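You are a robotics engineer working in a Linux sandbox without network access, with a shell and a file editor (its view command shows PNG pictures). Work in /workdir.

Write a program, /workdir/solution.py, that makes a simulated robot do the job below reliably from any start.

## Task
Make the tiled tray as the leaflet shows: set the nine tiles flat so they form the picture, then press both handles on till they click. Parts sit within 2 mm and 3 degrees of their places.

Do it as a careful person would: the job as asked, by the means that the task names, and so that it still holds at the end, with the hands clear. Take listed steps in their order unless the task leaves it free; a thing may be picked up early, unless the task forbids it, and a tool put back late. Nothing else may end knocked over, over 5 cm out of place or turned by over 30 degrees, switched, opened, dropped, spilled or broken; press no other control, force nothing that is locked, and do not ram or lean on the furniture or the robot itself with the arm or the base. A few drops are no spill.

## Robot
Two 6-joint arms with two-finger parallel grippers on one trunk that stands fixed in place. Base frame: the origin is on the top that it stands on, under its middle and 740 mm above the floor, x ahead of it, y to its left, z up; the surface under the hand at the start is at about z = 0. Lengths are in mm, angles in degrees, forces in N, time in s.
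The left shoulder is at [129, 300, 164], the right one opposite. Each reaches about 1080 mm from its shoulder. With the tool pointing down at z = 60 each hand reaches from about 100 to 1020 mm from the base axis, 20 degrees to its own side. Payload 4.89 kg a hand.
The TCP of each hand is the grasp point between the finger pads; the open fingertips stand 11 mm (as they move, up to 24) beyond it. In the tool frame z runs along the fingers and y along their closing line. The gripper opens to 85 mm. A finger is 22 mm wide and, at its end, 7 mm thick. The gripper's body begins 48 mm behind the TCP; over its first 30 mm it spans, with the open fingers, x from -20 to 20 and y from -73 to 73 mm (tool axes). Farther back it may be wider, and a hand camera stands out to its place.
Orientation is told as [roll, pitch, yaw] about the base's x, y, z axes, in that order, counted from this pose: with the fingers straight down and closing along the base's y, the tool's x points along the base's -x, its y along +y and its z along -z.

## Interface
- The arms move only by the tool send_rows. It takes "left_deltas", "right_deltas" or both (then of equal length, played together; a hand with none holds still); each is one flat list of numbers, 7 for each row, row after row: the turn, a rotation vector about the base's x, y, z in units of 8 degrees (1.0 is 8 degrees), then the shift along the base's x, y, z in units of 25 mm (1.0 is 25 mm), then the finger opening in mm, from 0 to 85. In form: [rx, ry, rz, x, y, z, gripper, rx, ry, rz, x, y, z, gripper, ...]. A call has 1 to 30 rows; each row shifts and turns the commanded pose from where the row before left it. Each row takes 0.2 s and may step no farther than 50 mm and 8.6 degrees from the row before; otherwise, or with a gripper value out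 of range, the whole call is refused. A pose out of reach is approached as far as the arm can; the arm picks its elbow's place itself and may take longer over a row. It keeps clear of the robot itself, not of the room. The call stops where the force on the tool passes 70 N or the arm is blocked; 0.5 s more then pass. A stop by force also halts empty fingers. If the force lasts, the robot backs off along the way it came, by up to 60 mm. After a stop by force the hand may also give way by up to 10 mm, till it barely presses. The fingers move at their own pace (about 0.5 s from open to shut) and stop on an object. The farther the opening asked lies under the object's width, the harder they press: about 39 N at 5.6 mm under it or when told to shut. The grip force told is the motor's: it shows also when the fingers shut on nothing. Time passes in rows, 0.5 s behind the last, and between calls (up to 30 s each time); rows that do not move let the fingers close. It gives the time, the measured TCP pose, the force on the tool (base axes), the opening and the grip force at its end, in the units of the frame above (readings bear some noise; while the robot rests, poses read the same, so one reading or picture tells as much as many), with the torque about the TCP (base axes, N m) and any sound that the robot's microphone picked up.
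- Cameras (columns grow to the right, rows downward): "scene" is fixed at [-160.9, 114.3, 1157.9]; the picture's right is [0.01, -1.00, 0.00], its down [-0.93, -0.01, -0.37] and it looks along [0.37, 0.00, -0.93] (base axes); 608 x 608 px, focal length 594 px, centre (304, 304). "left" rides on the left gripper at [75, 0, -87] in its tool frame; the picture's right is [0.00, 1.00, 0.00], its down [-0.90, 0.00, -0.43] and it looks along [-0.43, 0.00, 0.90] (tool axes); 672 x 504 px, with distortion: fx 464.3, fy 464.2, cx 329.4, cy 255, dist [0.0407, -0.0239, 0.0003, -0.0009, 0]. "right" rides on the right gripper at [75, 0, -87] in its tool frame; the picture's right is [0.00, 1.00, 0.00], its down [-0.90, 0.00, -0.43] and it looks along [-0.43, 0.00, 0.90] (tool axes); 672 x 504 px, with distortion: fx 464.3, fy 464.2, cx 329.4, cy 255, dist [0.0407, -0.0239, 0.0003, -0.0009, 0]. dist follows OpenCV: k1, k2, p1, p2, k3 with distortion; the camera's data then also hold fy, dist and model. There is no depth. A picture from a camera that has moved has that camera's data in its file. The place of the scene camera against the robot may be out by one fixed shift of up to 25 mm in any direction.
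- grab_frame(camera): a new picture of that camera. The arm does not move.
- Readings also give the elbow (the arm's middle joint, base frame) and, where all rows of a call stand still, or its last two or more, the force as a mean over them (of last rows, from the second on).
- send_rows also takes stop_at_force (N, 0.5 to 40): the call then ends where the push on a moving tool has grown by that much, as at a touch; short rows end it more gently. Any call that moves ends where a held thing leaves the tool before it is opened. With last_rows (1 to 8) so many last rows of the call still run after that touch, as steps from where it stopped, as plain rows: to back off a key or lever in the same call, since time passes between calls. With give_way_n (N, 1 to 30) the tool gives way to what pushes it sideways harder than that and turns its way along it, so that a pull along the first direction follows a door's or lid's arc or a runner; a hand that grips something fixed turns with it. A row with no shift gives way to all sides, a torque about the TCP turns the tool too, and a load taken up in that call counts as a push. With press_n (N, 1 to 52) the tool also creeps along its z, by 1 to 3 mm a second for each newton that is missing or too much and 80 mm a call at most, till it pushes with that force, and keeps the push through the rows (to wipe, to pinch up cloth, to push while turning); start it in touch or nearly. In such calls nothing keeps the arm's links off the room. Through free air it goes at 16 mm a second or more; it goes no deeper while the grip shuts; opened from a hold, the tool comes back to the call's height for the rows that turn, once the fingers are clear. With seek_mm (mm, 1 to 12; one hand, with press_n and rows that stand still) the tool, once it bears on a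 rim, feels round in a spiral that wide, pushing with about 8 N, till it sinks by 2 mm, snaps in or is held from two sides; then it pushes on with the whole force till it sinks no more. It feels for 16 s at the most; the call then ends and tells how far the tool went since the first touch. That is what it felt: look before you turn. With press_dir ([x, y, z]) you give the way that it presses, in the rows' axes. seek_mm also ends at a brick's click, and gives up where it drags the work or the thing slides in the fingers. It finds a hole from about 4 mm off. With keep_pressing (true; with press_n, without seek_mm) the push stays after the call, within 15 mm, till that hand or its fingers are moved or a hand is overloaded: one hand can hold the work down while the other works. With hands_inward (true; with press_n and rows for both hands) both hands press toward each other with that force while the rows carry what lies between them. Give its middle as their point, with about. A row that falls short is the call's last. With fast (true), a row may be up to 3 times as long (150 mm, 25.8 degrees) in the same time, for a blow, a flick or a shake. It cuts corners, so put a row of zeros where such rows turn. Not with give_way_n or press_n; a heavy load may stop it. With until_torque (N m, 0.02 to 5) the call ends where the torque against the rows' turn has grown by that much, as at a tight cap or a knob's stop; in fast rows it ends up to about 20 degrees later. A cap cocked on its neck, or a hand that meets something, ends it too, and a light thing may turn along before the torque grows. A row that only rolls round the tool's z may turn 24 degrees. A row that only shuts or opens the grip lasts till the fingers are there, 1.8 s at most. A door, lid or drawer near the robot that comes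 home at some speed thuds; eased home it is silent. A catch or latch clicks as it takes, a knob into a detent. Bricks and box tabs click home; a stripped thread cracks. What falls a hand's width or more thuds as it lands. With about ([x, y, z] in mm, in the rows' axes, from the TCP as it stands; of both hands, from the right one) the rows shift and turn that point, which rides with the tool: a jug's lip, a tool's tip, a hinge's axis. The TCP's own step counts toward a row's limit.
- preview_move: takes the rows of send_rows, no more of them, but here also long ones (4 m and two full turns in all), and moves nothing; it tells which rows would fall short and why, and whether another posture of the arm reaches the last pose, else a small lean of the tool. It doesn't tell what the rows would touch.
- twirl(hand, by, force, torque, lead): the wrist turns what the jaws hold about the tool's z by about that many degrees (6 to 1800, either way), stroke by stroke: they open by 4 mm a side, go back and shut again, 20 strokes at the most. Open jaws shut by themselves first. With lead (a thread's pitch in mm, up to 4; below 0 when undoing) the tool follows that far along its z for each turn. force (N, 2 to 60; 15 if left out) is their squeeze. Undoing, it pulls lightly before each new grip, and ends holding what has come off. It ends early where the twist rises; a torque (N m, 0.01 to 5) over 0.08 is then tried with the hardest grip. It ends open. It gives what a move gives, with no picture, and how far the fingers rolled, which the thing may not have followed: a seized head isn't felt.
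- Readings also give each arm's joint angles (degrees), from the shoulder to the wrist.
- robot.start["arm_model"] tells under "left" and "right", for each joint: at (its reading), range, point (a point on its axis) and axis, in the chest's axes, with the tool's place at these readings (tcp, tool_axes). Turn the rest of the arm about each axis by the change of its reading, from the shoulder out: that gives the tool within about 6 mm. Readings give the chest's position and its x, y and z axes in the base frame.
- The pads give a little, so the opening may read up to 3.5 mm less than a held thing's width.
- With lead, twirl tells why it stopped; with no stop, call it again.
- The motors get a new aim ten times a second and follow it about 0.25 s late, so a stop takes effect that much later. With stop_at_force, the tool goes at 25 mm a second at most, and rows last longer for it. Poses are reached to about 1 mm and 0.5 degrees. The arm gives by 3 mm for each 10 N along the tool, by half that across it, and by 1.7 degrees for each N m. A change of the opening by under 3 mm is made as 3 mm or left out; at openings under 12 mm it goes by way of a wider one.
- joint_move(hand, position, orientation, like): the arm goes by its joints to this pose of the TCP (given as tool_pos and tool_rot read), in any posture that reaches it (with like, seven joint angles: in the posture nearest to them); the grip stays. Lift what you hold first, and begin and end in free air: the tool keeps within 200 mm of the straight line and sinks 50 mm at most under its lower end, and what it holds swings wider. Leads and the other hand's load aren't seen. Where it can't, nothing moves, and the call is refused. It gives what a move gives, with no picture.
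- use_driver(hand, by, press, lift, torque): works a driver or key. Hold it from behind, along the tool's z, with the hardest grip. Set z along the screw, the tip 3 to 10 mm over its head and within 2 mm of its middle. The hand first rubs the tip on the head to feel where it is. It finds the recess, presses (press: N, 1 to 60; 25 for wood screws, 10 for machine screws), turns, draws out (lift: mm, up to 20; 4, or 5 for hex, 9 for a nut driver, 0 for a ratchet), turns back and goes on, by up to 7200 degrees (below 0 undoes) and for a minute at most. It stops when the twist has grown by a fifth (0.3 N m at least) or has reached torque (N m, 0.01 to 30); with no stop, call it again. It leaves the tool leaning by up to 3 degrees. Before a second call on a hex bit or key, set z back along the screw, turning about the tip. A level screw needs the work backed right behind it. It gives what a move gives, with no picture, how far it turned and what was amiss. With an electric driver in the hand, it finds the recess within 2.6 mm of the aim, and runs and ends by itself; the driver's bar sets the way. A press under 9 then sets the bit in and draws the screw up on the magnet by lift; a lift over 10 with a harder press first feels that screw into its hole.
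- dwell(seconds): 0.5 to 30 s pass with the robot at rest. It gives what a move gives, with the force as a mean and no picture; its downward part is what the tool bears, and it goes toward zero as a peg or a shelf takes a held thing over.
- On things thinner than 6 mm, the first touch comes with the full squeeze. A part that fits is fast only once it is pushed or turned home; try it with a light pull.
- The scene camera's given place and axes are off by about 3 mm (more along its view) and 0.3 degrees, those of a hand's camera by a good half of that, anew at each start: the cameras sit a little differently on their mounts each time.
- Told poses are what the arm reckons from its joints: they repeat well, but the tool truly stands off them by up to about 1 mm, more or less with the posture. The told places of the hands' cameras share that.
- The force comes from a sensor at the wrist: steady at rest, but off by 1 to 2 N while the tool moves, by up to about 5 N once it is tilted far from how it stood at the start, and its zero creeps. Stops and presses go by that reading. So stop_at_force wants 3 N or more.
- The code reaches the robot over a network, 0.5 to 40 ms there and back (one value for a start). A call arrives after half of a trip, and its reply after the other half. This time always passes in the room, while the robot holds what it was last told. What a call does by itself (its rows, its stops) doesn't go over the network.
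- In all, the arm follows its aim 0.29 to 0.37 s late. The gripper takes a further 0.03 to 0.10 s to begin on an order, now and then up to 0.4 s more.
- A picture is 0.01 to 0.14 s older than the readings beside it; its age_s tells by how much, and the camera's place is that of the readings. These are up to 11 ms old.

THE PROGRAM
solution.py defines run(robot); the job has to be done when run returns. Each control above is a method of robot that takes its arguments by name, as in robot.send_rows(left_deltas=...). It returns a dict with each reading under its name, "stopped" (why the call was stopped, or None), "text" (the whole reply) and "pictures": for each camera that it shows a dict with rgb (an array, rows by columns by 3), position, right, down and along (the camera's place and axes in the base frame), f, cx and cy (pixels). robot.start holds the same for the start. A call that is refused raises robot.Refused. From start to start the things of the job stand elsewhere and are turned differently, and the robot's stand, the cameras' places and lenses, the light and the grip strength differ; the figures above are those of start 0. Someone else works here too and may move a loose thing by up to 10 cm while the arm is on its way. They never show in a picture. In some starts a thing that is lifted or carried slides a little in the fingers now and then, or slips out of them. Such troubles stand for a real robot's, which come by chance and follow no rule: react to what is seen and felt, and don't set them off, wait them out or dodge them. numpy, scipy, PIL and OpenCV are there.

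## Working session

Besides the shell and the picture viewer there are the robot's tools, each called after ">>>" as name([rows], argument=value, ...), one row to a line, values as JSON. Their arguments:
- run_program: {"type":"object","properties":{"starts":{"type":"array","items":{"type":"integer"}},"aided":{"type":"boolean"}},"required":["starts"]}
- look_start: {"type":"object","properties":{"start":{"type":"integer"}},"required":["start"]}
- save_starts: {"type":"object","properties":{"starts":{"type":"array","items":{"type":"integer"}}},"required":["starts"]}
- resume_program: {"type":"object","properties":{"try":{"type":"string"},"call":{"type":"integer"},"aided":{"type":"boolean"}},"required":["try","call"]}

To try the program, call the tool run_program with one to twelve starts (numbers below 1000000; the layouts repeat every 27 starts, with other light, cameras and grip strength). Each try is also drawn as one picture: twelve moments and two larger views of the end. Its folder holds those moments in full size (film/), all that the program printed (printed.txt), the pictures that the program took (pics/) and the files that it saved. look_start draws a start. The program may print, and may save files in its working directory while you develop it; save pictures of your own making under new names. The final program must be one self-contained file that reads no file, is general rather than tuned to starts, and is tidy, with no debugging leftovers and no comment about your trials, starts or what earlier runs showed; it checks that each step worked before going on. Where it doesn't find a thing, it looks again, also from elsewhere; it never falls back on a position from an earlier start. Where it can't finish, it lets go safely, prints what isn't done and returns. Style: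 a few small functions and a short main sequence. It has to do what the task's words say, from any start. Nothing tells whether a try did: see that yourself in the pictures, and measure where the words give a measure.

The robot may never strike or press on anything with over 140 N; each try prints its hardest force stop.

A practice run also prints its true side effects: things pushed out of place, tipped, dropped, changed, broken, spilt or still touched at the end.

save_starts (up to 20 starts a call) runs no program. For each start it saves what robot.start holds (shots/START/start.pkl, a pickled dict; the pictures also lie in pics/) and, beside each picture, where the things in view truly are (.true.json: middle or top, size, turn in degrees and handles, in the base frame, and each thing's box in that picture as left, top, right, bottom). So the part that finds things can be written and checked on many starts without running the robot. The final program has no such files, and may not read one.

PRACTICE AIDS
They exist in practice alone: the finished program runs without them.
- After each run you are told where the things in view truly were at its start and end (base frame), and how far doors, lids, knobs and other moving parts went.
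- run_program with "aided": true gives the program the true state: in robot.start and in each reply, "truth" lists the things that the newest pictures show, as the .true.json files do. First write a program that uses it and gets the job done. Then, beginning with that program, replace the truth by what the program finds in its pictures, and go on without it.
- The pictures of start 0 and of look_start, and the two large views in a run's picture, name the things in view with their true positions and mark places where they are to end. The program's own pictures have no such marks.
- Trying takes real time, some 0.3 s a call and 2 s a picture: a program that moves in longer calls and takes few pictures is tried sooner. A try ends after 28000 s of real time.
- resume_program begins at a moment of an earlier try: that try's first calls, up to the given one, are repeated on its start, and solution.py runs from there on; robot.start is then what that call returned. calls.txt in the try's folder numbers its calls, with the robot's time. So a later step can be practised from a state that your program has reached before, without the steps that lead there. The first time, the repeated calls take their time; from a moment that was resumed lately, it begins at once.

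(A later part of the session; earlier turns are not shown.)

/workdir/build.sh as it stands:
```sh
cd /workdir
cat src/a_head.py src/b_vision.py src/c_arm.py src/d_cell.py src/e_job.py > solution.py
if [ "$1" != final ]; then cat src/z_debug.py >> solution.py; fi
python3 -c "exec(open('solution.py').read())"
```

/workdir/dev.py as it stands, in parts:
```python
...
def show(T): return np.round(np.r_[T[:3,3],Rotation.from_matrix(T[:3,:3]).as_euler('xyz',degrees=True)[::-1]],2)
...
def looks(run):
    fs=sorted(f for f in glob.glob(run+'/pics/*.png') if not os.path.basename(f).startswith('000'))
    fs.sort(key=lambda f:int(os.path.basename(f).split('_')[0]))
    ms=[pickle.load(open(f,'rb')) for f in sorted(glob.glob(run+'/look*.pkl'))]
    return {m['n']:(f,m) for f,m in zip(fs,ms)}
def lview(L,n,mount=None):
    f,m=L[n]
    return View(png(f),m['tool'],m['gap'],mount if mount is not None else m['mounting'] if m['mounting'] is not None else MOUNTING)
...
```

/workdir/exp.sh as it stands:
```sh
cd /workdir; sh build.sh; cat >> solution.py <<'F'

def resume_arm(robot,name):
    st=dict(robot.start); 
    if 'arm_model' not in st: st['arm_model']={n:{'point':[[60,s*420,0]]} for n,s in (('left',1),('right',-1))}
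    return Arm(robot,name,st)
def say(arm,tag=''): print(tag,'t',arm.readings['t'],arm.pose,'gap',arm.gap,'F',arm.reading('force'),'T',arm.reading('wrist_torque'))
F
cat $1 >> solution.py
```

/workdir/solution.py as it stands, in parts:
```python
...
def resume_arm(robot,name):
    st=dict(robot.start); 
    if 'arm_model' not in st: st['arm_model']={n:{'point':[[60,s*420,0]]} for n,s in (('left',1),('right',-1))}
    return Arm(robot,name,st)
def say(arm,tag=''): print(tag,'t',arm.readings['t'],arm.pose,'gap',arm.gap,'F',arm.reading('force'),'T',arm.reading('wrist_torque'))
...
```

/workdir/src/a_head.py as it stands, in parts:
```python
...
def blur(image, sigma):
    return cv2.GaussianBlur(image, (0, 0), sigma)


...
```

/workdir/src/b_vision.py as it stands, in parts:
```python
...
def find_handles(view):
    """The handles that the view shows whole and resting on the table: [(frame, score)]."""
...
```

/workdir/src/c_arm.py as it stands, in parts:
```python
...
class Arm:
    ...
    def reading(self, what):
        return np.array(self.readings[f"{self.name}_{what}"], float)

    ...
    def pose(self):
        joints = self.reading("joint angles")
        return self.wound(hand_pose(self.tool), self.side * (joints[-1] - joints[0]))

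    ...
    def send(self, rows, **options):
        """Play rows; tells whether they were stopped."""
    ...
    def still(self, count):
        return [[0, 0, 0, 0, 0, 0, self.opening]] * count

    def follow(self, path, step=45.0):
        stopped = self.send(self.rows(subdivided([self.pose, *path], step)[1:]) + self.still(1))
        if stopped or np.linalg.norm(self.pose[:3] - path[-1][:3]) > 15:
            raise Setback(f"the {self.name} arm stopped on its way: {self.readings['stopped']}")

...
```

View /workdir/pics/a.png

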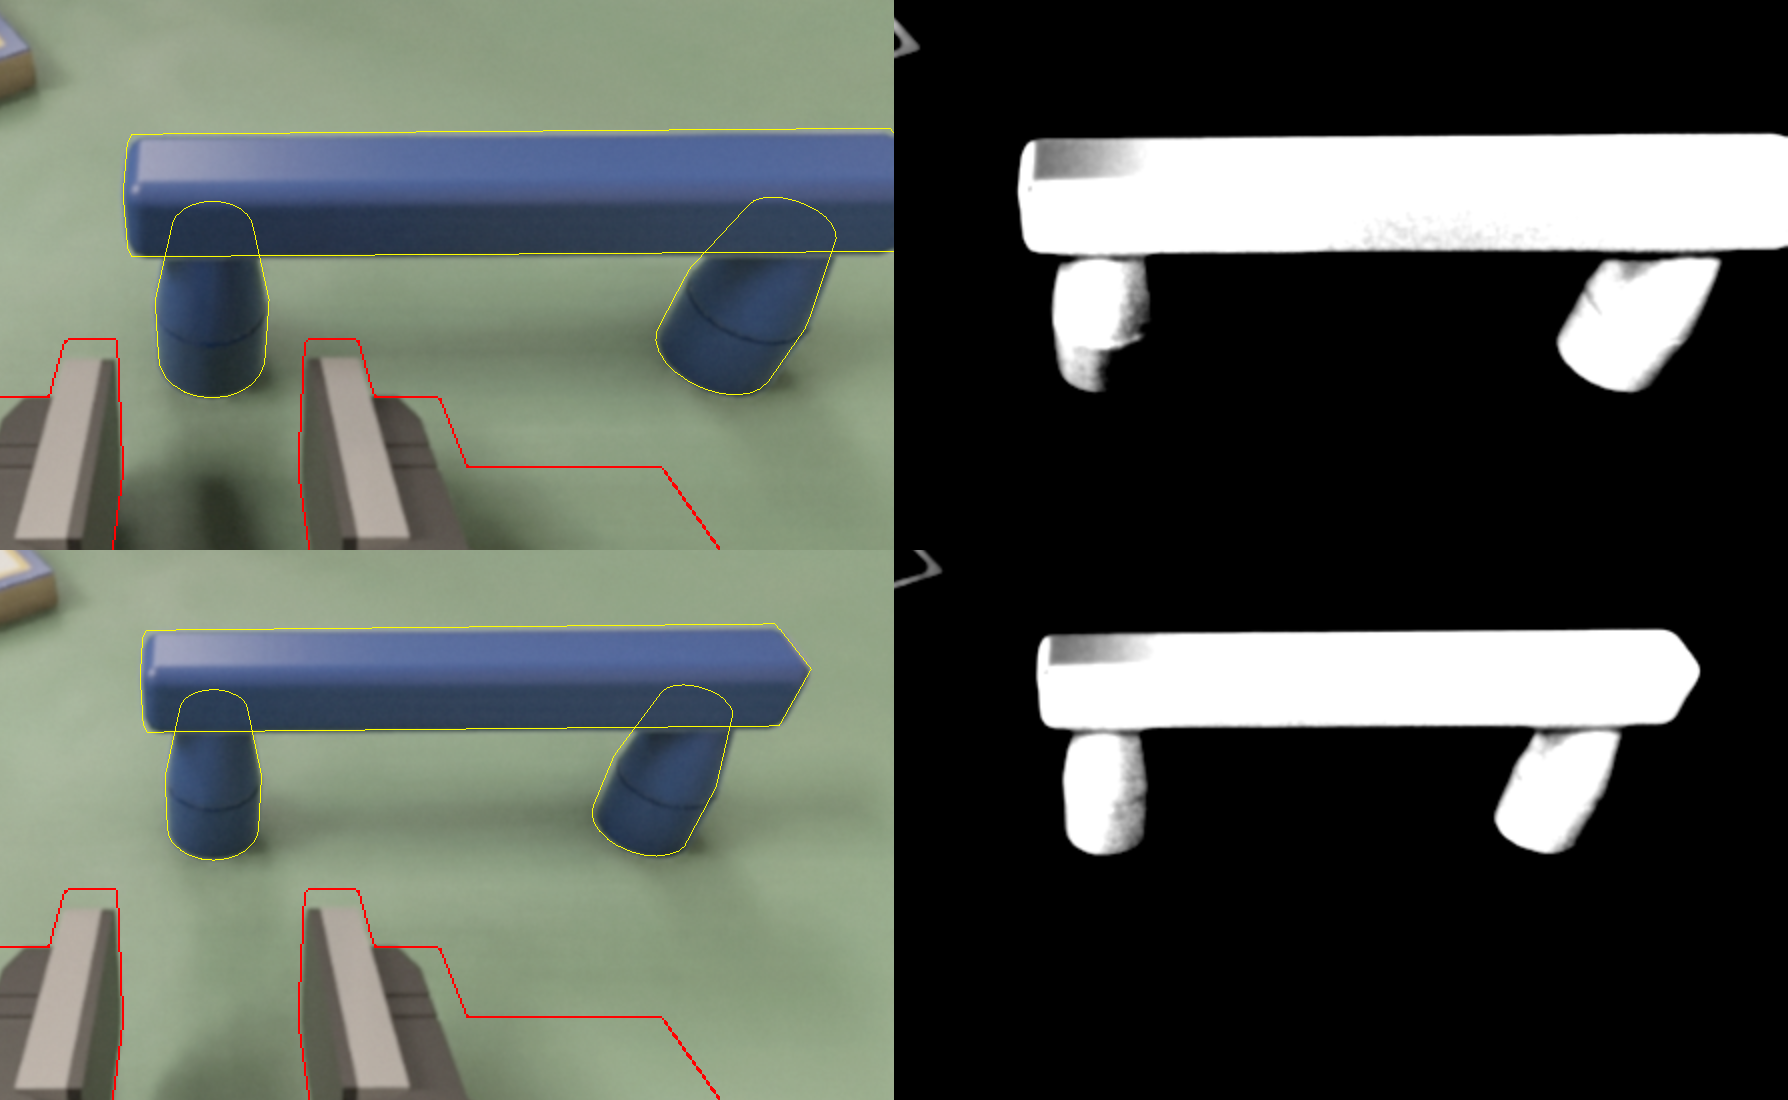

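```bash
cd /workdir && cat > t15.py <<'E'
exec(open('dev.py').read())
L=looks('runs/010_start0'); L2=looks('runs/013_start0'); L3=looks('runs/012_start0')
def newblue(v,a=0.06,b=0.18):
    r,g,bl=cv2.split(blur(v.rgb,0.8)); return np.clip(((bl-r)/(bl+r+20)-a)/(b-a),0,1)
ims=[]
for LL,ns in (L,[1,2,5,6,15,34,41,43,45,46,47,48]),(L2,[2,3]):
  for n in ns:
    v=lview(LL,n); a=find_handles(v); old=v.blue
    v.blue=newblue(v); b=find_handles(v)
    print(n,[(show(p)[[0,1,3,5]],round(s,2)) for p,s in a],[(show(p)[[0,1,3,5]],round(s,2)) for p,s in b])
    if n in (2,15,46,5): ims.append(np.hstack([cv2.imread(LL[n][0])[...,1],np.uint8(old*255),np.uint8(v.blue*255)]))
cv2.imwrite('pics/a.png',cv2.resize(np.vstack(ims),None,fx=.6,fy=.6,interpolation=cv2.INTER_AREA))
E
python3 t15.py
```

```text
1 [] []
2 [(array([ 150.94, -326.72,   89.53,   94.  ]), 0.83)] [(array([ 151.38, -326.53,   89.11,   94.  ]), 0.94)]
5 [] []
6 [(array([312.65, 324.21,  23.83,  94.  ]), 0.89)] [(array([312.63, 324.22,  23.95,  94.  ]), 0.92)]
15 [(array([ 149.22, -326.31,   88.93,   94.  ]), 0.82)] [(array([ 149.72, -326.15,   88.91,   94.  ]), 0.95)]
34 [(array([418.2 , 414.41, -90.44,  94.  ]), 0.92), (array([312.32, 320.8 ,  23.68,  94.  ]), 0.87)] [(array([418.11, 414.35, -90.5 ,  94.  ]), 0.96), (array([312.91, 321.31,  23.68,  94.  ]), 0.96)]
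41 [(array([418.56, 414.76, -90.07,  94.  ]), 0.94)] [(array([418.24, 414.68, -90.04,  94.  ]), 0.97)]
43 [(array([ 412.84, -377.27, -128.35,   94.  ]), 0.9)] [(array([ 412.76, -377.18, -128.24,   94.  ]), 0.96)]
45 [(array([ 382.45, -432.64, -128.55,   94.  ]), 0.88)] [(array([ 382.45, -432.55, -128.39,   94.  ]), 0.95)]
46 [(array([ 382.88, -434.08, -128.28,   94.  ]), 0.93)] [(array([ 382.62, -433.81, -128.33,   94.  ]), 0.97)]
47 [(array([ 385.23, -434.71, -127.22,   94.  ]), 0.91)] [(array([ 385.16, -434.66, -127.25,   94.  ]), 0.96)]
48 [(array([ 385.68, -436.53, -127.45,   94.  ]), 0.94)] [(array([ 385.49, -436.26, -127.36,   94.  ]), 0.97)]
2 [(array([ 400.9 , -360.87,   27.44,    0.  ]), 0.86)] [(array([ 400.91, -361.21,   27.22,    0.  ]), 0.95)]
3 [(array([ 400.53, -360.87,   27.69,    0.  ]), 0.86)] [(array([ 400.7 , -361.24,   27.4 ,    0.  ]), 0.95)]
```

View /workdir/pics/a.png

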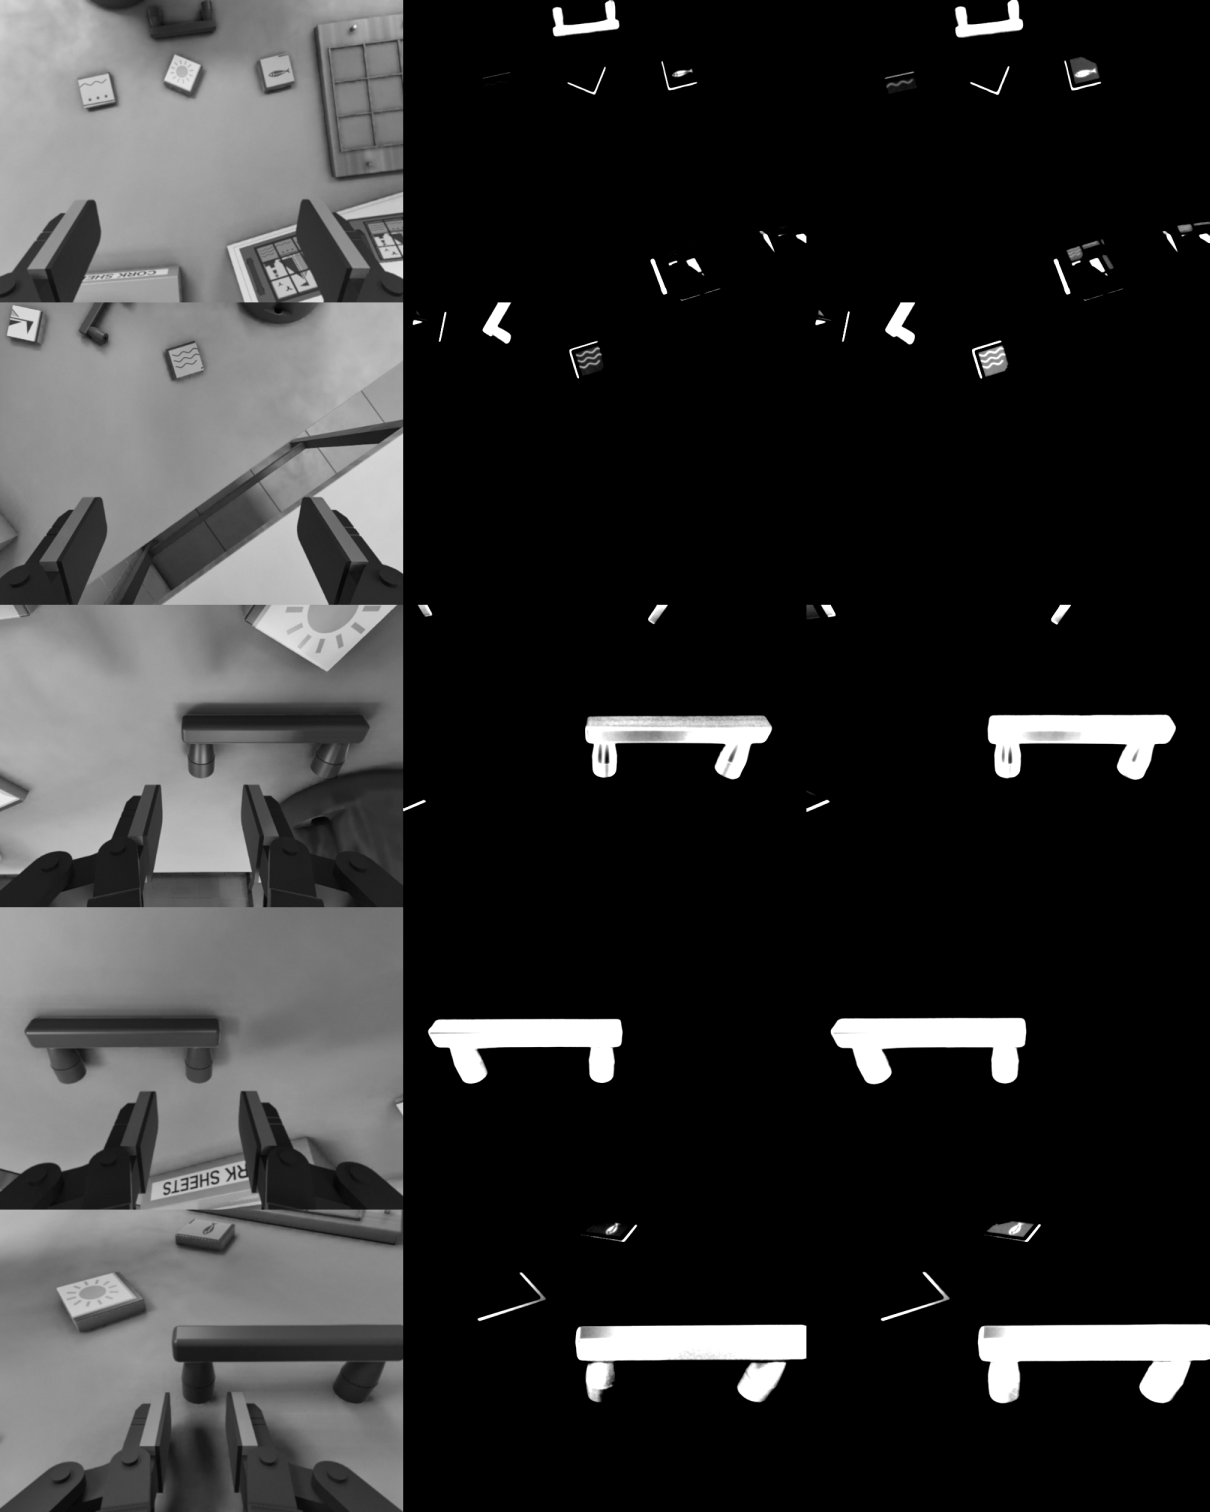

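```bash
cd /workdir && grep -n -A12 "fit first handle look 46" runs/010_start0/printed.txt | cut -c1-200; grep -n -B3 -A3 "look 44" runs/010_start0/printed.txt | cut -c1-200;  grep -n -A40 "fit first handle look 15" runs/010_start0/printed.txt | grep '!!' | cut -c1-200 | head -30
```

```text
131:    fit first handle look 46 [ 0.84 -0.08 -1.21 -0.02  0.25 -0.  ] 0.93
132-   !! t 393.0 right [ 387.3 -383.6   41.9  -38.2  -23.9] gap 38.0 ['stops so far: 1']
133-   !! t 394.0 right [ 388.3 -385.1   41.2  -38.2  -23.9] gap 38.0 ['stops so far: 1']
134-   !! t 395.0 right [ 386.9  -383.8    42.    -38.18  -24.3 ] gap 38.0 ['stops so far: 1']
135-   !! t 396.0 right [ 388.3 -385.1   41.   -38.7  -23.9] gap 38.0 ['stops so far: 1']
136-   !! t 397.0 right [ 387.2  -383.8    40.9   -38.16  -24.2 ] gap 38.0 ['stops so far: 1']
137-   !! t 399.0 right [ 391.1 -386.5   31.9  -38.2  -23.9] gap 38.0 ['stops so far: 1']
138-   !! t 399.8 right [ 391.  -386.5   31.8  -38.2  -23.9] gap 38.0 ['stops so far: 1']
139-   !! t 400.6 right [ 391.  -386.5   31.9  -38.2  -23.9] gap 38.0 ['stops so far: 1']
140-   !! t 401.4 right [ 391.  -386.5   31.9  -38.2  -23.9] gap 38.0 ['stops so far: 1']
141-   !! t 402.3 right [ 391.  -386.5   31.9  -38.2  -23.9] gap 38.0 ['stops so far: 1']
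142-   !! t 403.1 right [ 391.  -386.5   31.9  -38.2  -23.9] gap 38.0 ['stops so far: 1']
143-   !! t 405.7 right [ 390.6  -386.9    34.5   -38.16  -24.1 ] gap 13.1 ['stops so far: 1']
109-   first handle [ 412.84 -377.27    9.91 -128.35    0.     94.  ]
110-plan first handle: right pick [ 422.07 -331.02   28.6   -38.35  -24.  ] put [ 416.36 -394.5    20.1   -69.93   70.  ] previews 116 looks 43 t 375.1 cpu 119
111-   !! t 380.1 right [ 405.   -317.8    78.3   -38.16  -24.  ] gap 38.4 ['stops so far: 1']
112:    fit first handle look 44 None 0.25
113-Setback: the first handle isn't where it was
114-   !! t 381.8 right [ 405.   -317.7    78.3   -38.16  -24.  ] gap 50.4 ['stops so far: 1']
115-   !! t 383.4 right [ 387.2  -303.4   129.4   -38.16  -24.  ] gap 50.4 ['stops so far: 1']
17-   !! t 130.8 left [444.6  349.8   41.2  -26.81  69.7 ] gap 26.0 ['the left forearm leant on something, up to 20 N']
19-   !! t 131.7 left [445.   349.6   40.5  -26.81  69.6 ] gap 34.0 ['the left forearm leant on something, up to 22 N', 'stops so far: 1', 'stopped in row 1 (left hand): the arm was blocked; the comma
21-   !! t 133.1 left [445.   349.5   40.7  -26.81  69.6 ] gap 46.0 ['the left forearm leant on something, up to 6 N', 'stops so far: 1']
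22-   !! t 134.7 left [490.5  325.8   60.1  -26.91  69.6 ] gap 46.0 ['the left forearm leant on something, up to 7 N', 'stops so far: 1']
23-   !! t 142.1 right [ 355.   -604.9   348.3   -54.84   25.5 ] gap 85.1 ['stops so far: 1']
24-   !! t 149.1 right [ 418.4 -336.7  350.2   -8.3   25.7] gap 85.1 ['stops so far: 1']
25-   !! t 156.4 right [453.2  -36.9  348.8   30.23  25.3 ] gap 85.1 ['stops so far: 1']
26-   !! t 163.1 right [190.4  -98.3  349.    45.31  25.2 ] gap 85.1 ['stops so far: 1']
27-   !! t 172.7 right [ 159.2  -732.6   349.    -96.49   25.6 ] gap 85.1 ['stops so far: 1']
28-   !! t 182.0 right [ 571.3  -634.8   349.4   -84.36   25.5 ] gap 85.1 ['stops so far: 1']
29-   !! t 196.0 left [-214.8  813.   369.7  141.3    0.2] gap 85.1 ['stops so far: 1']
30-   !! t 201.0 right [ 580.4 -261.6  349.5   50.3   25.8] gap 85.1 ['stops so far: 1']
31-   !! t 209.3 right [ 266.  -237.2  348.8   12.4   25.4] gap 85.1 ['stops so far: 1']
32-   !! t 216.1 right [400.5  156.1  348.8   47.91  25.5 ] gap 85.1 ['stops so far: 1']
33-   !! t 221.8 right [111.4   55.8  349.1   67.47  25.4 ] gap 85.1 ['stops so far: 1']
34-   !! t 226.8 right [  47.2  -113.3   349.5    66.97   25.6 ] gap 85.1 ['stops so far: 1']
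35-   !! t 241.6 right [-215.4 -813.8  369.9 -141.5    0.1] gap 85.1 ['stops so far: 1']
36-   !! t 244.8 left [159.3 731.9 349.2  96.7  25.2] gap 85.1 ['stops so far: 1']
37-   !! t 254.9 left [591.8  620.9  348.6   34.44  25.8 ] gap 85.1 ['stops so far: 1']
38-   !! t 264.1 left [581.3 262.1 348.9 -50.1  25.5] gap 85.1 ['stops so far: 1']
39-   !! t 271.2 left [265.8  237.2  348.9  -12.56  25.3 ] gap 85.1 ['stops so far: 1']
40-   !! t 277.0 left [ 400.7  -157.3   349.1   -47.84   25.6 ] gap 85.1 ['stops so far: 1']
41-   !! t 284.3 left [110.9 -55.6 348.8 -68.   25.4] gap 85.1 ['stops so far: 1']
42-   !! t 289.1 left [ 47.   112.6  349.9  -66.26  25.6 ] gap 85.1 ['stops so far: 1']
55-   !! t 295.9 left [428.2  432.7  189.    23.11  25.5 ] gap 85.1 ['stops so far: 1']
```

```bash
cd /workdir && cat > x2.py <<'E'
def run(robot):
    arm=resume_arm(robot,'right'); arm.opening=85
    rng=np.random.default_rng(0)
    say(arm)
    print(arm.readings['text'])
    cmd=None
    def step(d,tag='',n=1,**k):
        arm.send([[0,0,d[3]/8/n,*(np.array(d[:3])/25/n),85]]*n+arm.still(1),**k)
        nonlocal cmd
        cmd=cmd+np.r_[d,0]
        print(tag,np.round(d,2),'err',np.round(arm.pose-cmd,2),arm.reading('joint angles'))
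    goal=np.array([330,-30,110,30,0.])
    cmd=arm.pose.copy()
    arm.follow([goal]); cmd=goal.copy(); print('err',arm.pose-goal)
    for ax in range(4):
        for s in [1]*6+[-1]*8+[1]*4:
            d=np.zeros(4); d[ax]=s*(0.3 if ax<3 else 0.15); step(d)
        print()
    for k in range(4):
        step([0,0,-2,0],'down'); 
    for k in range(3):
        step([0,0,0,0],'still')
E
sh exp.sh x2.py
```

```text
(no output)
```

>>> resume_program(try="010_start0", call=195)

```text
start 0: the program ran to its end; ended at 408 s after 80 calls; force stops 0; side effects: none; picture: runs/014_start0/film.png
truly, at the start (base frame, mm): oak board middle [337.0, -23.0, 12.0], turned 179.0 degrees; sun tile middle [260.0, -336.0, 5.0], turned -121.0 degrees; flag tile middle [441.0, 246.0, 5.0], turned 43.0 degrees; swallow tile middle [313.0, 134.0, 5.0], turned 76.0 degrees; foresail tile middle [122.0, -108.0, 5.0], turned 29.0 degrees; mainsail tile middle [147.0, 169.0, 5.0], turned 3.0 degrees; lighthouse tile middle [157.0, 70.0, 5.0], turned -75.0 degrees; sardine tile middle [277.0, -188.0, 5.0], turned 95.0 degrees; hull tile middle [264.0, -478.0, 5.0], turned -86.0 degrees; wave tile middle [267.0, 440.0, 5.0], turned -18.0 degrees; tray handle middle [322.0, 303.0, 8.0], turned -66.0 degrees; tray handle middle [172.0, -326.0, 8.0], turned -1.0 degrees; grout box middle [692.0, 457.0, 85.0], turned -86.0 degrees; leaflet middle [605.0, -83.0, 133.0], turned -81.0 degrees
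truly, at the end (base frame, mm): oak board middle [337.0, -23.0, 12.0], turned 179.0 degrees; sun tile middle [260.0, -336.0, 5.0], turned -121.0 degrees; flag tile middle [441.0, 246.0, 5.0], turned 43.0 degrees; swallow tile middle [313.0, 134.0, 5.0], turned 76.0 degrees; foresail tile middle [122.0, -108.0, 5.0], turned 29.0 degrees; mainsail tile middle [147.0, 169.0, 5.0], turned 3.0 degrees; lighthouse tile middle [157.0, 70.0, 5.0], turned -75.0 degrees; sardine tile middle [277.0, -188.0, 5.0], turned 95.0 degrees; hull tile middle [264.0, -478.0, 5.0], turned -86.0 degrees; wave tile middle [267.0, 440.0, 5.0], turned -18.0 degrees; tray handle middle [322.0, 303.0, 8.0], turned -66.0 degrees; tray handle middle [397.0, 415.0, 8.0], turned 179.0 degrees; leaflet middle [605.0, -83.0, 133.0], turned -81.0 degrees
0.2 0.1] [ 38.8   5.6   0.  121.  126.5  89.9   8.6]

 [0.   0.   0.   0.15] err [0.3  0.1  0.3  0.05 0.1 ] [ 38.8   5.7   0.  121.  126.6  89.9   8.6]
 [0.   0.   0.   0.15] err [ 0.3  0.1  0.3 -0.1  0.1] [ 38.8   5.7   0.  121.  126.6  89.9   8.6]
 [0.   0.   0.   0.15] err [ 0.3   0.1   0.3  -0.25  0.1 ] [ 38.8   5.7   0.  121.  126.6  89.9   8.6]
 [0.   0.   0.   0.15] err [0.3 0.1 0.3 0.1 0.1] [ 38.8   5.7   0.  121.  126.6  89.9   8.1]
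 [0.   0.   0.   0.15] err [ 0.3   0.1   0.3  -0.05  0.1 ] [ 38.8   5.7   0.  121.  126.6  89.9   8.1]
 [0.   0.   0.   0.15] err [ 0.3  0.1  0.3 -0.2  0.1] [ 38.8   5.7   0.  121.  126.6  89.9   8.1]
 [ 0.    0.    0.   -0.15] err [ 0.3   0.1   0.3  -0.05  0.1 ] [ 38.8   5.7   0.  121.  126.6  89.9   8.1]
 [ 0.    0.    0.   -0.15] err [0.3 0.1 0.3 0.1 0.1] [ 38.8   5.7   0.  121.  126.6  89.9   8.1]
 [ 0.    0.    0.   -0.15] err [0.3  0.1  0.3  0.25 0.1 ] [ 38.8   5.7   0.  121.  126.6  89.9   8.1]
 [ 0.    0.    0.   -0.15] err [ 0.3  0.1  0.2 -0.1  0.1] [ 38.8   5.7   0.  121.  126.6  89.9   8.6]
 [ 0.    0.    0.   -0.15] err [0.3  0.1  0.2  0.05 0.1 ] [ 38.8   5.7   0.  121.  126.6  89.9   8.6]
 [ 0.    0.    0.   -0.15] err [0.3 0.1 0.2 0.2 0.1] [ 38.8   5.7   0.  121.  126.6  89.9   8.6]
 [ 0.    0.    0.   -0.15] err [0.3  0.1  0.2  0.35 0.1 ] [ 38.8   5.7   0.  121.  126.6  89.9   8.6]
 [ 0.    0.    0.   -0.15] err [ 0.3  0.1  0.2 -0.   0.1] [ 38.8   5.7   0.  121.  126.6  89.9   9.1]
 [0.   0.   0.   0.15] err [ 0.3   0.2   0.2  -0.15  0.1 ] [ 38.8   5.7   0.  121.  126.6  89.9   9.1]
 [0.   0.   0.   0.15] err [0.3 0.2 0.2 0.2 0.1] [ 38.8   5.7   0.  121.  126.6  89.9   8.6]
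 [0.   0.   0.   0.15] err [0.3  0.2  0.2  0.05 0.1 ] [ 38.8   5.7   0.  121.  126.6  89.9   8.6]
 [0.   0.   0.   0.15] err [ 0.3  0.2  0.2 -0.1  0.1] [ 38.8   5.7   0.  121.  126.6  89.9   8.6]

down [ 0  0 -2  0] err [ 0.5  0.2  0.1 -0.1  0.1] [ 38.8   5.9   0.  121.1 126.9  89.9   8.6]
down [ 0  0 -2  0] err [ 0.7  0.1 -0.2 -0.1  0.1] [ 38.8   6.1   0.  121.3 127.3  89.9   8.6]
down [ 0  0 -2  0] err [ 0.2  0.   0.  -0.1  0.1] [ 38.8   6.3   0.  121.4 127.6  89.9   8.6]
down [ 0  0 -2  0] err [ 0.3  0.1 -0.3 -0.1  0.1] [ 38.8   6.5   0.  121.6 128.   89.9   8.6]
still [0 0 0 0] err [ 0.3  0.1 -0.2 -0.1  0.1] [ 38.8   6.5   0.  121.6 128.   89.9   8.6]
still [0 0 0 0] err [ 0.3  0.1 -0.2 -0.1  0.1] [ 38.8   6.5   0.  121.6 128.   89.9   8.6]
still [0 0 0 0] err [ 0.3  0.1 -0.3 -0.1  0.1] [ 38.8   6.5   0.  121.6 128.   89.9   8.6]
```

```bash
cd /workdir && head -85 runs/014_start0/printed.txt | cut -c1-170
```

```text
 t 327.1 [331.4  -27.9  116.7   39.08   4.7 ] gap 85.1 F [-0.3  0.  -0.3] T [ 0.02 -0.07  0.02]
t: 327.1
left_tool_pos: [-215.4, 813.1, 369.2]
left_tool_rot: [-0.3, 0.0, 141.5]
left_force: [0.2, 0.3, -0.5]
left_mean force: [-0.04, 0.19, -0.24]
left_wrist_torque: [-0.06, 0.0, -0.01]
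left_finger_gap: 85.1
left_grip_force: 0.0
left_joint angles: [-141.4, -4.1, 0.0, 90.8, 86.6, 89.7, 0.1]
left_elbow: [88.0, 406.1, 588.0]
right_tool_pos: [331.4, -27.9, 116.7]
right_tool_rot: [0.2, 4.7, 39.1]
right_force: [-0.3, 0.0, -0.3]
right_mean force: [-0.35, -0.2, -0.11]
right_wrist_torque: [0.02, -0.07, 0.02]
right_finger_gap: 85.1
right_grip_force: 0.1
right_joint angles: [38.9, 7.1, 0.0, 116.9, 119.3, 89.8, -0.2]
right_elbow: [97.1, -381.2, 585.9]
right joints allow a turn about the tool's z of: [170.0, -170.0]
chest position: [-0.1, -0.1, 163.9]
chest axes: [[1.0, 0.0, 0.0], [0.0, 1.0, 0.0], [0.0, 0.0, 1.0]]
stops so far: 1
err [-0.1 -0.4  0.2  0.2  0.1]
 [0.3 0.  0.  0. ] err [-0.5 -0.4  0.2  0.2  0.1] [ 38.8   5.5   0.  121.2 126.7  89.9   8.6]
 [0.3 0.  0.  0. ] err [ 0.4 -0.4  0.4  0.2  0.1] [ 38.7   5.6   0.  121.2 126.7  89.9   8.5]
 [0.3 0.  0.  0. ] err [ 0.1 -0.4  0.4  0.2  0.1] [ 38.7   5.6   0.  121.2 126.7  89.9   8.5]
 [0.3 0.  0.  0. ] err [-0.2 -0.4  0.4  0.2  0.1] [ 38.7   5.6   0.  121.2 126.7  89.9   8.5]
 [0.3 0.  0.  0. ] err [ 0.6 -0.4  0.2  0.2  0.1] [ 38.7   5.7   0.  121.1 126.7  89.9   8.5]
 [0.3 0.  0.  0. ] err [ 0.3 -0.4  0.2  0.2  0.1] [ 38.7   5.7   0.  121.1 126.7  89.9   8.5]
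 [-0.3  0.   0.   0. ] err [ 0.6 -0.4  0.2  0.2  0.1] [ 38.7   5.7   0.  121.1 126.7  89.9   8.5]
 [-0.3  0.   0.   0. ] err [ 0.9 -0.4  0.2  0.2  0.1] [ 38.7   5.7   0.  121.1 126.7  89.9   8.5]
 [-0.3  0.   0.   0. ] err [-0.  -0.1  0.2  0.2  0.1] [ 38.7   5.6   0.  121.2 126.7  89.9   8.5]
 [-0.3  0.   0.   0. ] err [ 0.3 -0.1  0.2  0.2  0.1] [ 38.7   5.6   0.  121.2 126.7  89.9   8.5]
 [-0.3  0.   0.   0. ] err [ 0.6 -0.1  0.2  0.2  0.1] [ 38.7   5.6   0.  121.2 126.7  89.9   8.5]
 [-0.3  0.   0.   0. ] err [ 0.  -0.3  0.2  0.2  0.1] [ 38.8   5.5   0.  121.3 126.7  89.9   8.6]
 [-0.3  0.   0.   0. ] err [ 0.3 -0.3  0.2  0.2  0.1] [ 38.8   5.5   0.  121.3 126.7  89.9   8.6]
 [-0.3  0.   0.   0. ] err [ 0.6 -0.3  0.2  0.2  0.1] [ 38.8   5.5   0.  121.2 126.7  89.9   8.6]
 [0.3 0.  0.  0. ] err [ 0.3 -0.3  0.2  0.2  0.1] [ 38.8   5.5   0.  121.3 126.7  89.9   8.6]
 [0.3 0.  0.  0. ] err [ 0.  -0.3  0.2  0.2  0.1] [ 38.8   5.5   0.  121.3 126.7  89.9   8.6]
 [0.3 0.  0.  0. ] err [-0.3 -0.3  0.2  0.2  0.1] [ 38.8   5.5   0.  121.3 126.7  89.9   8.6]
 [0.3 0.  0.  0. ] err [ 0.1 -0.2  0.1  0.2  0.1] [ 38.7   5.6   0.  121.2 126.7  89.9   8.5]

 [0.  0.3 0.  0. ] err [0.2 0.4 0.1 0.2 0.1] [ 38.8   5.7   0.  121.  126.7  89.9   8.7]
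 [0.  0.3 0.  0. ] err [0.2 0.1 0.1 0.2 0.1] [ 38.8   5.7   0.  121.  126.7  89.9   8.6]
 [0.  0.3 0.  0. ] err [ 0.2 -0.2  0.1  0.2  0.1] [ 38.8   5.7   0.  121.  126.7  89.9   8.6]
 [0.  0.3 0.  0. ] err [ 0.2 -0.5  0.1  0.2  0.1] [ 38.8   5.7   0.  121.  126.7  89.9   8.6]
 [0.  0.3 0.  0. ] err [0.3 0.1 0.  0.2 0.1] [ 38.9   5.8   0.  120.9 126.7  89.9   8.7]
 [0.  0.3 0.  0. ] err [ 0.3 -0.2  0.   0.2  0.1] [ 38.9   5.8   0.  120.9 126.7  89.9   8.7]
 [ 0.  -0.3  0.   0. ] err [0.3 0.1 0.  0.2 0.1] [ 38.9   5.8   0.  120.9 126.7  89.9   8.7]
 [ 0.  -0.3  0.   0. ] err [0.3 0.4 0.  0.2 0.1] [ 38.9   5.8   0.  120.9 126.7  89.9   8.7]
 [ 0.  -0.3  0.   0. ] err [ 0.4 -0.2  0.1  0.2  0.1] [ 38.8   5.7   0.  121.  126.7  89.9   8.6]
 [ 0.  -0.3  0.   0. ] err [0.4 0.1 0.1 0.2 0.1] [ 38.8   5.7   0.  121.  126.7  89.9   8.6]
 [ 0.  -0.3  0.   0. ] err [0.4 0.4 0.1 0.2 0.1] [ 38.8   5.7   0.  121.  126.7  89.9   8.6]
 [ 0.  -0.3  0.   0. ] err [ 0.2 -0.2  0.1  0.2  0.1] [ 38.7   5.6   0.  121.2 126.7  89.9   8.5]
 [ 0.  -0.3  0.   0. ] err [0.2 0.1 0.1 0.2 0.1] [ 38.7   5.6   0.  121.2 126.7  89.9   8.5]
 [ 0.  -0.3  0.   0. ] err [0.3 0.4 0.2 0.2 0.1] [ 38.7   5.6   0.  121.2 126.7  89.9   8.5]
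 [0.  0.3 0.  0. ] err [0.2 0.1 0.1 0.2 0.1] [ 38.7   5.6   0.  121.2 126.7  89.9   8.5]
 [0.  0.3 0.  0. ] err [ 0.2 -0.2  0.1  0.2  0.1] [ 38.7   5.6   0.  121.2 126.7  89.9   8.5]
 [0.  0.3 0.  0. ] err [ 0.2 -0.5  0.1  0.2  0.1] [ 38.7   5.6   0.  121.2 126.7  89.9   8.5]
 [0.  0.3 0.  0. ] err [0.2 0.1 0.1 0.2 0.1] [ 38.8   5.7   0.  121.  126.7  89.9   8.6]

 [0.  0.  0.3 0. ] err [ 0.3  0.1 -0.2  0.2  0.1] [ 38.8   5.7   0.  121.  126.7  89.9   8.6]
 [0.  0.  0.3 0. ] err [0.4 0.1 0.4 0.2 0.1] [ 38.8   5.6   0.  121.  126.5  89.9   8.6]
 [0.  0.  0.3 0. ] err [0.4 0.1 0.1 0.2 0.1] [ 38.8   5.6   0.  121.  126.5  89.9   8.6]
 [0.  0.  0.3 0. ] err [ 0.4  0.1 -0.2  0.2  0.1] [ 38.8   5.6   0.  121.  126.5  89.9   8.6]
 [0.  0.  0.3 0. ] err [0.4 0.2 0.4 0.2 0.1] [ 38.8   5.5   0.  120.9 126.4  89.9   8.6]
 [0.  0.  0.3 0. ] err [0.4 0.2 0.1 0.2 0.1] [ 38.8   5.5   0.  120.9 126.4  89.9   8.6]
 [ 0.   0.  -0.3  0. ] err [0.4 0.2 0.4 0.2 0.1] [ 38.8   5.5   0.  120.9 126.4  89.9   8.6]
 [ 0.   0.  -0.3  0. ] err [0.4 0.2 0.7 0.2 0.1] [ 38.8   5.5   0.  120.9 126.4  89.9   8.6]
 [ 0.   0.  -0.3  0. ] err [0.5 0.  0.2 0.2 0.1] [ 38.8   5.6   0.  121.  126.5  89.9   8.6]
 [ 0.   0.  -0.3  0. ] err [0.5 0.  0.5 0.2 0.1] [ 38.8   5.6   0.  121.  126.5  89.9   8.6]
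 [ 0.   0.  -0.3  0. ] err [0.5 0.  0.8 0.2 0.1] [ 38.8   5.6   0.  121.  126.5  89.9   8.6]
 [ 0.   0.  -0.3  0. ] err [ 0.5  0.  -0.1  0.2  0.1] [ 38.8   5.7   0.  121.1 126.7  89.9   8.6]
 [ 0.   0.  -0.3  0. ] err [0.5 0.  0.2 0.2 0.1] [ 38.8   5.7   0.  121.  126.7  89.9   8.6]
 [ 0.   0.  -0.3  0. ] err [0.5 0.  0.5 0.2 0.1] [ 38.8   5.7   0.  121.1 126.7  89.9   8.6]
 [0.  0.  0.3 0. ] err [0.5 0.  0.2 0.2 0.1] [ 38.8   5.7   0.  121.  126.7  89.9   8.6]
 [0.  0.  0.3 0. ] err [ 0.5  0.  -0.1  0.2  0.1] [ 38.8   5.7   0.  121.1 126.7  89.9   8.6]
 [0.  0.  0.3 0. ] err [ 0.5  0.  -0.4  0.2  0.1] [ 38.8   5.7   0.  121.1 126.7  89.9   8.6]
 [0.  0.  0.3 0. ] err [0.3 0.1 0.3 0.2 0.1] [ 38.8   5.6   0.  121.  126.5  89.9   8.6]

 [0.   0.   0.   0.15] err [0.3  0.1  0.3  0.05 0.1 ] [ 38.8   5.7   0.  121.  126.6  89.9   8.6]
 [0.   0.   0.   0.15] err [ 0.3  0.1  0.3 -0.1  0.1] [ 38.8   5.7   0.  121.  126.6  89.9   8.6]
 [0.   0.   0.   0.15] err [ 0.3   0.1   0.3  -0.25  0.1 ] [ 38.8   5.7   0.  121.  126.6  89.9   8.6]
```

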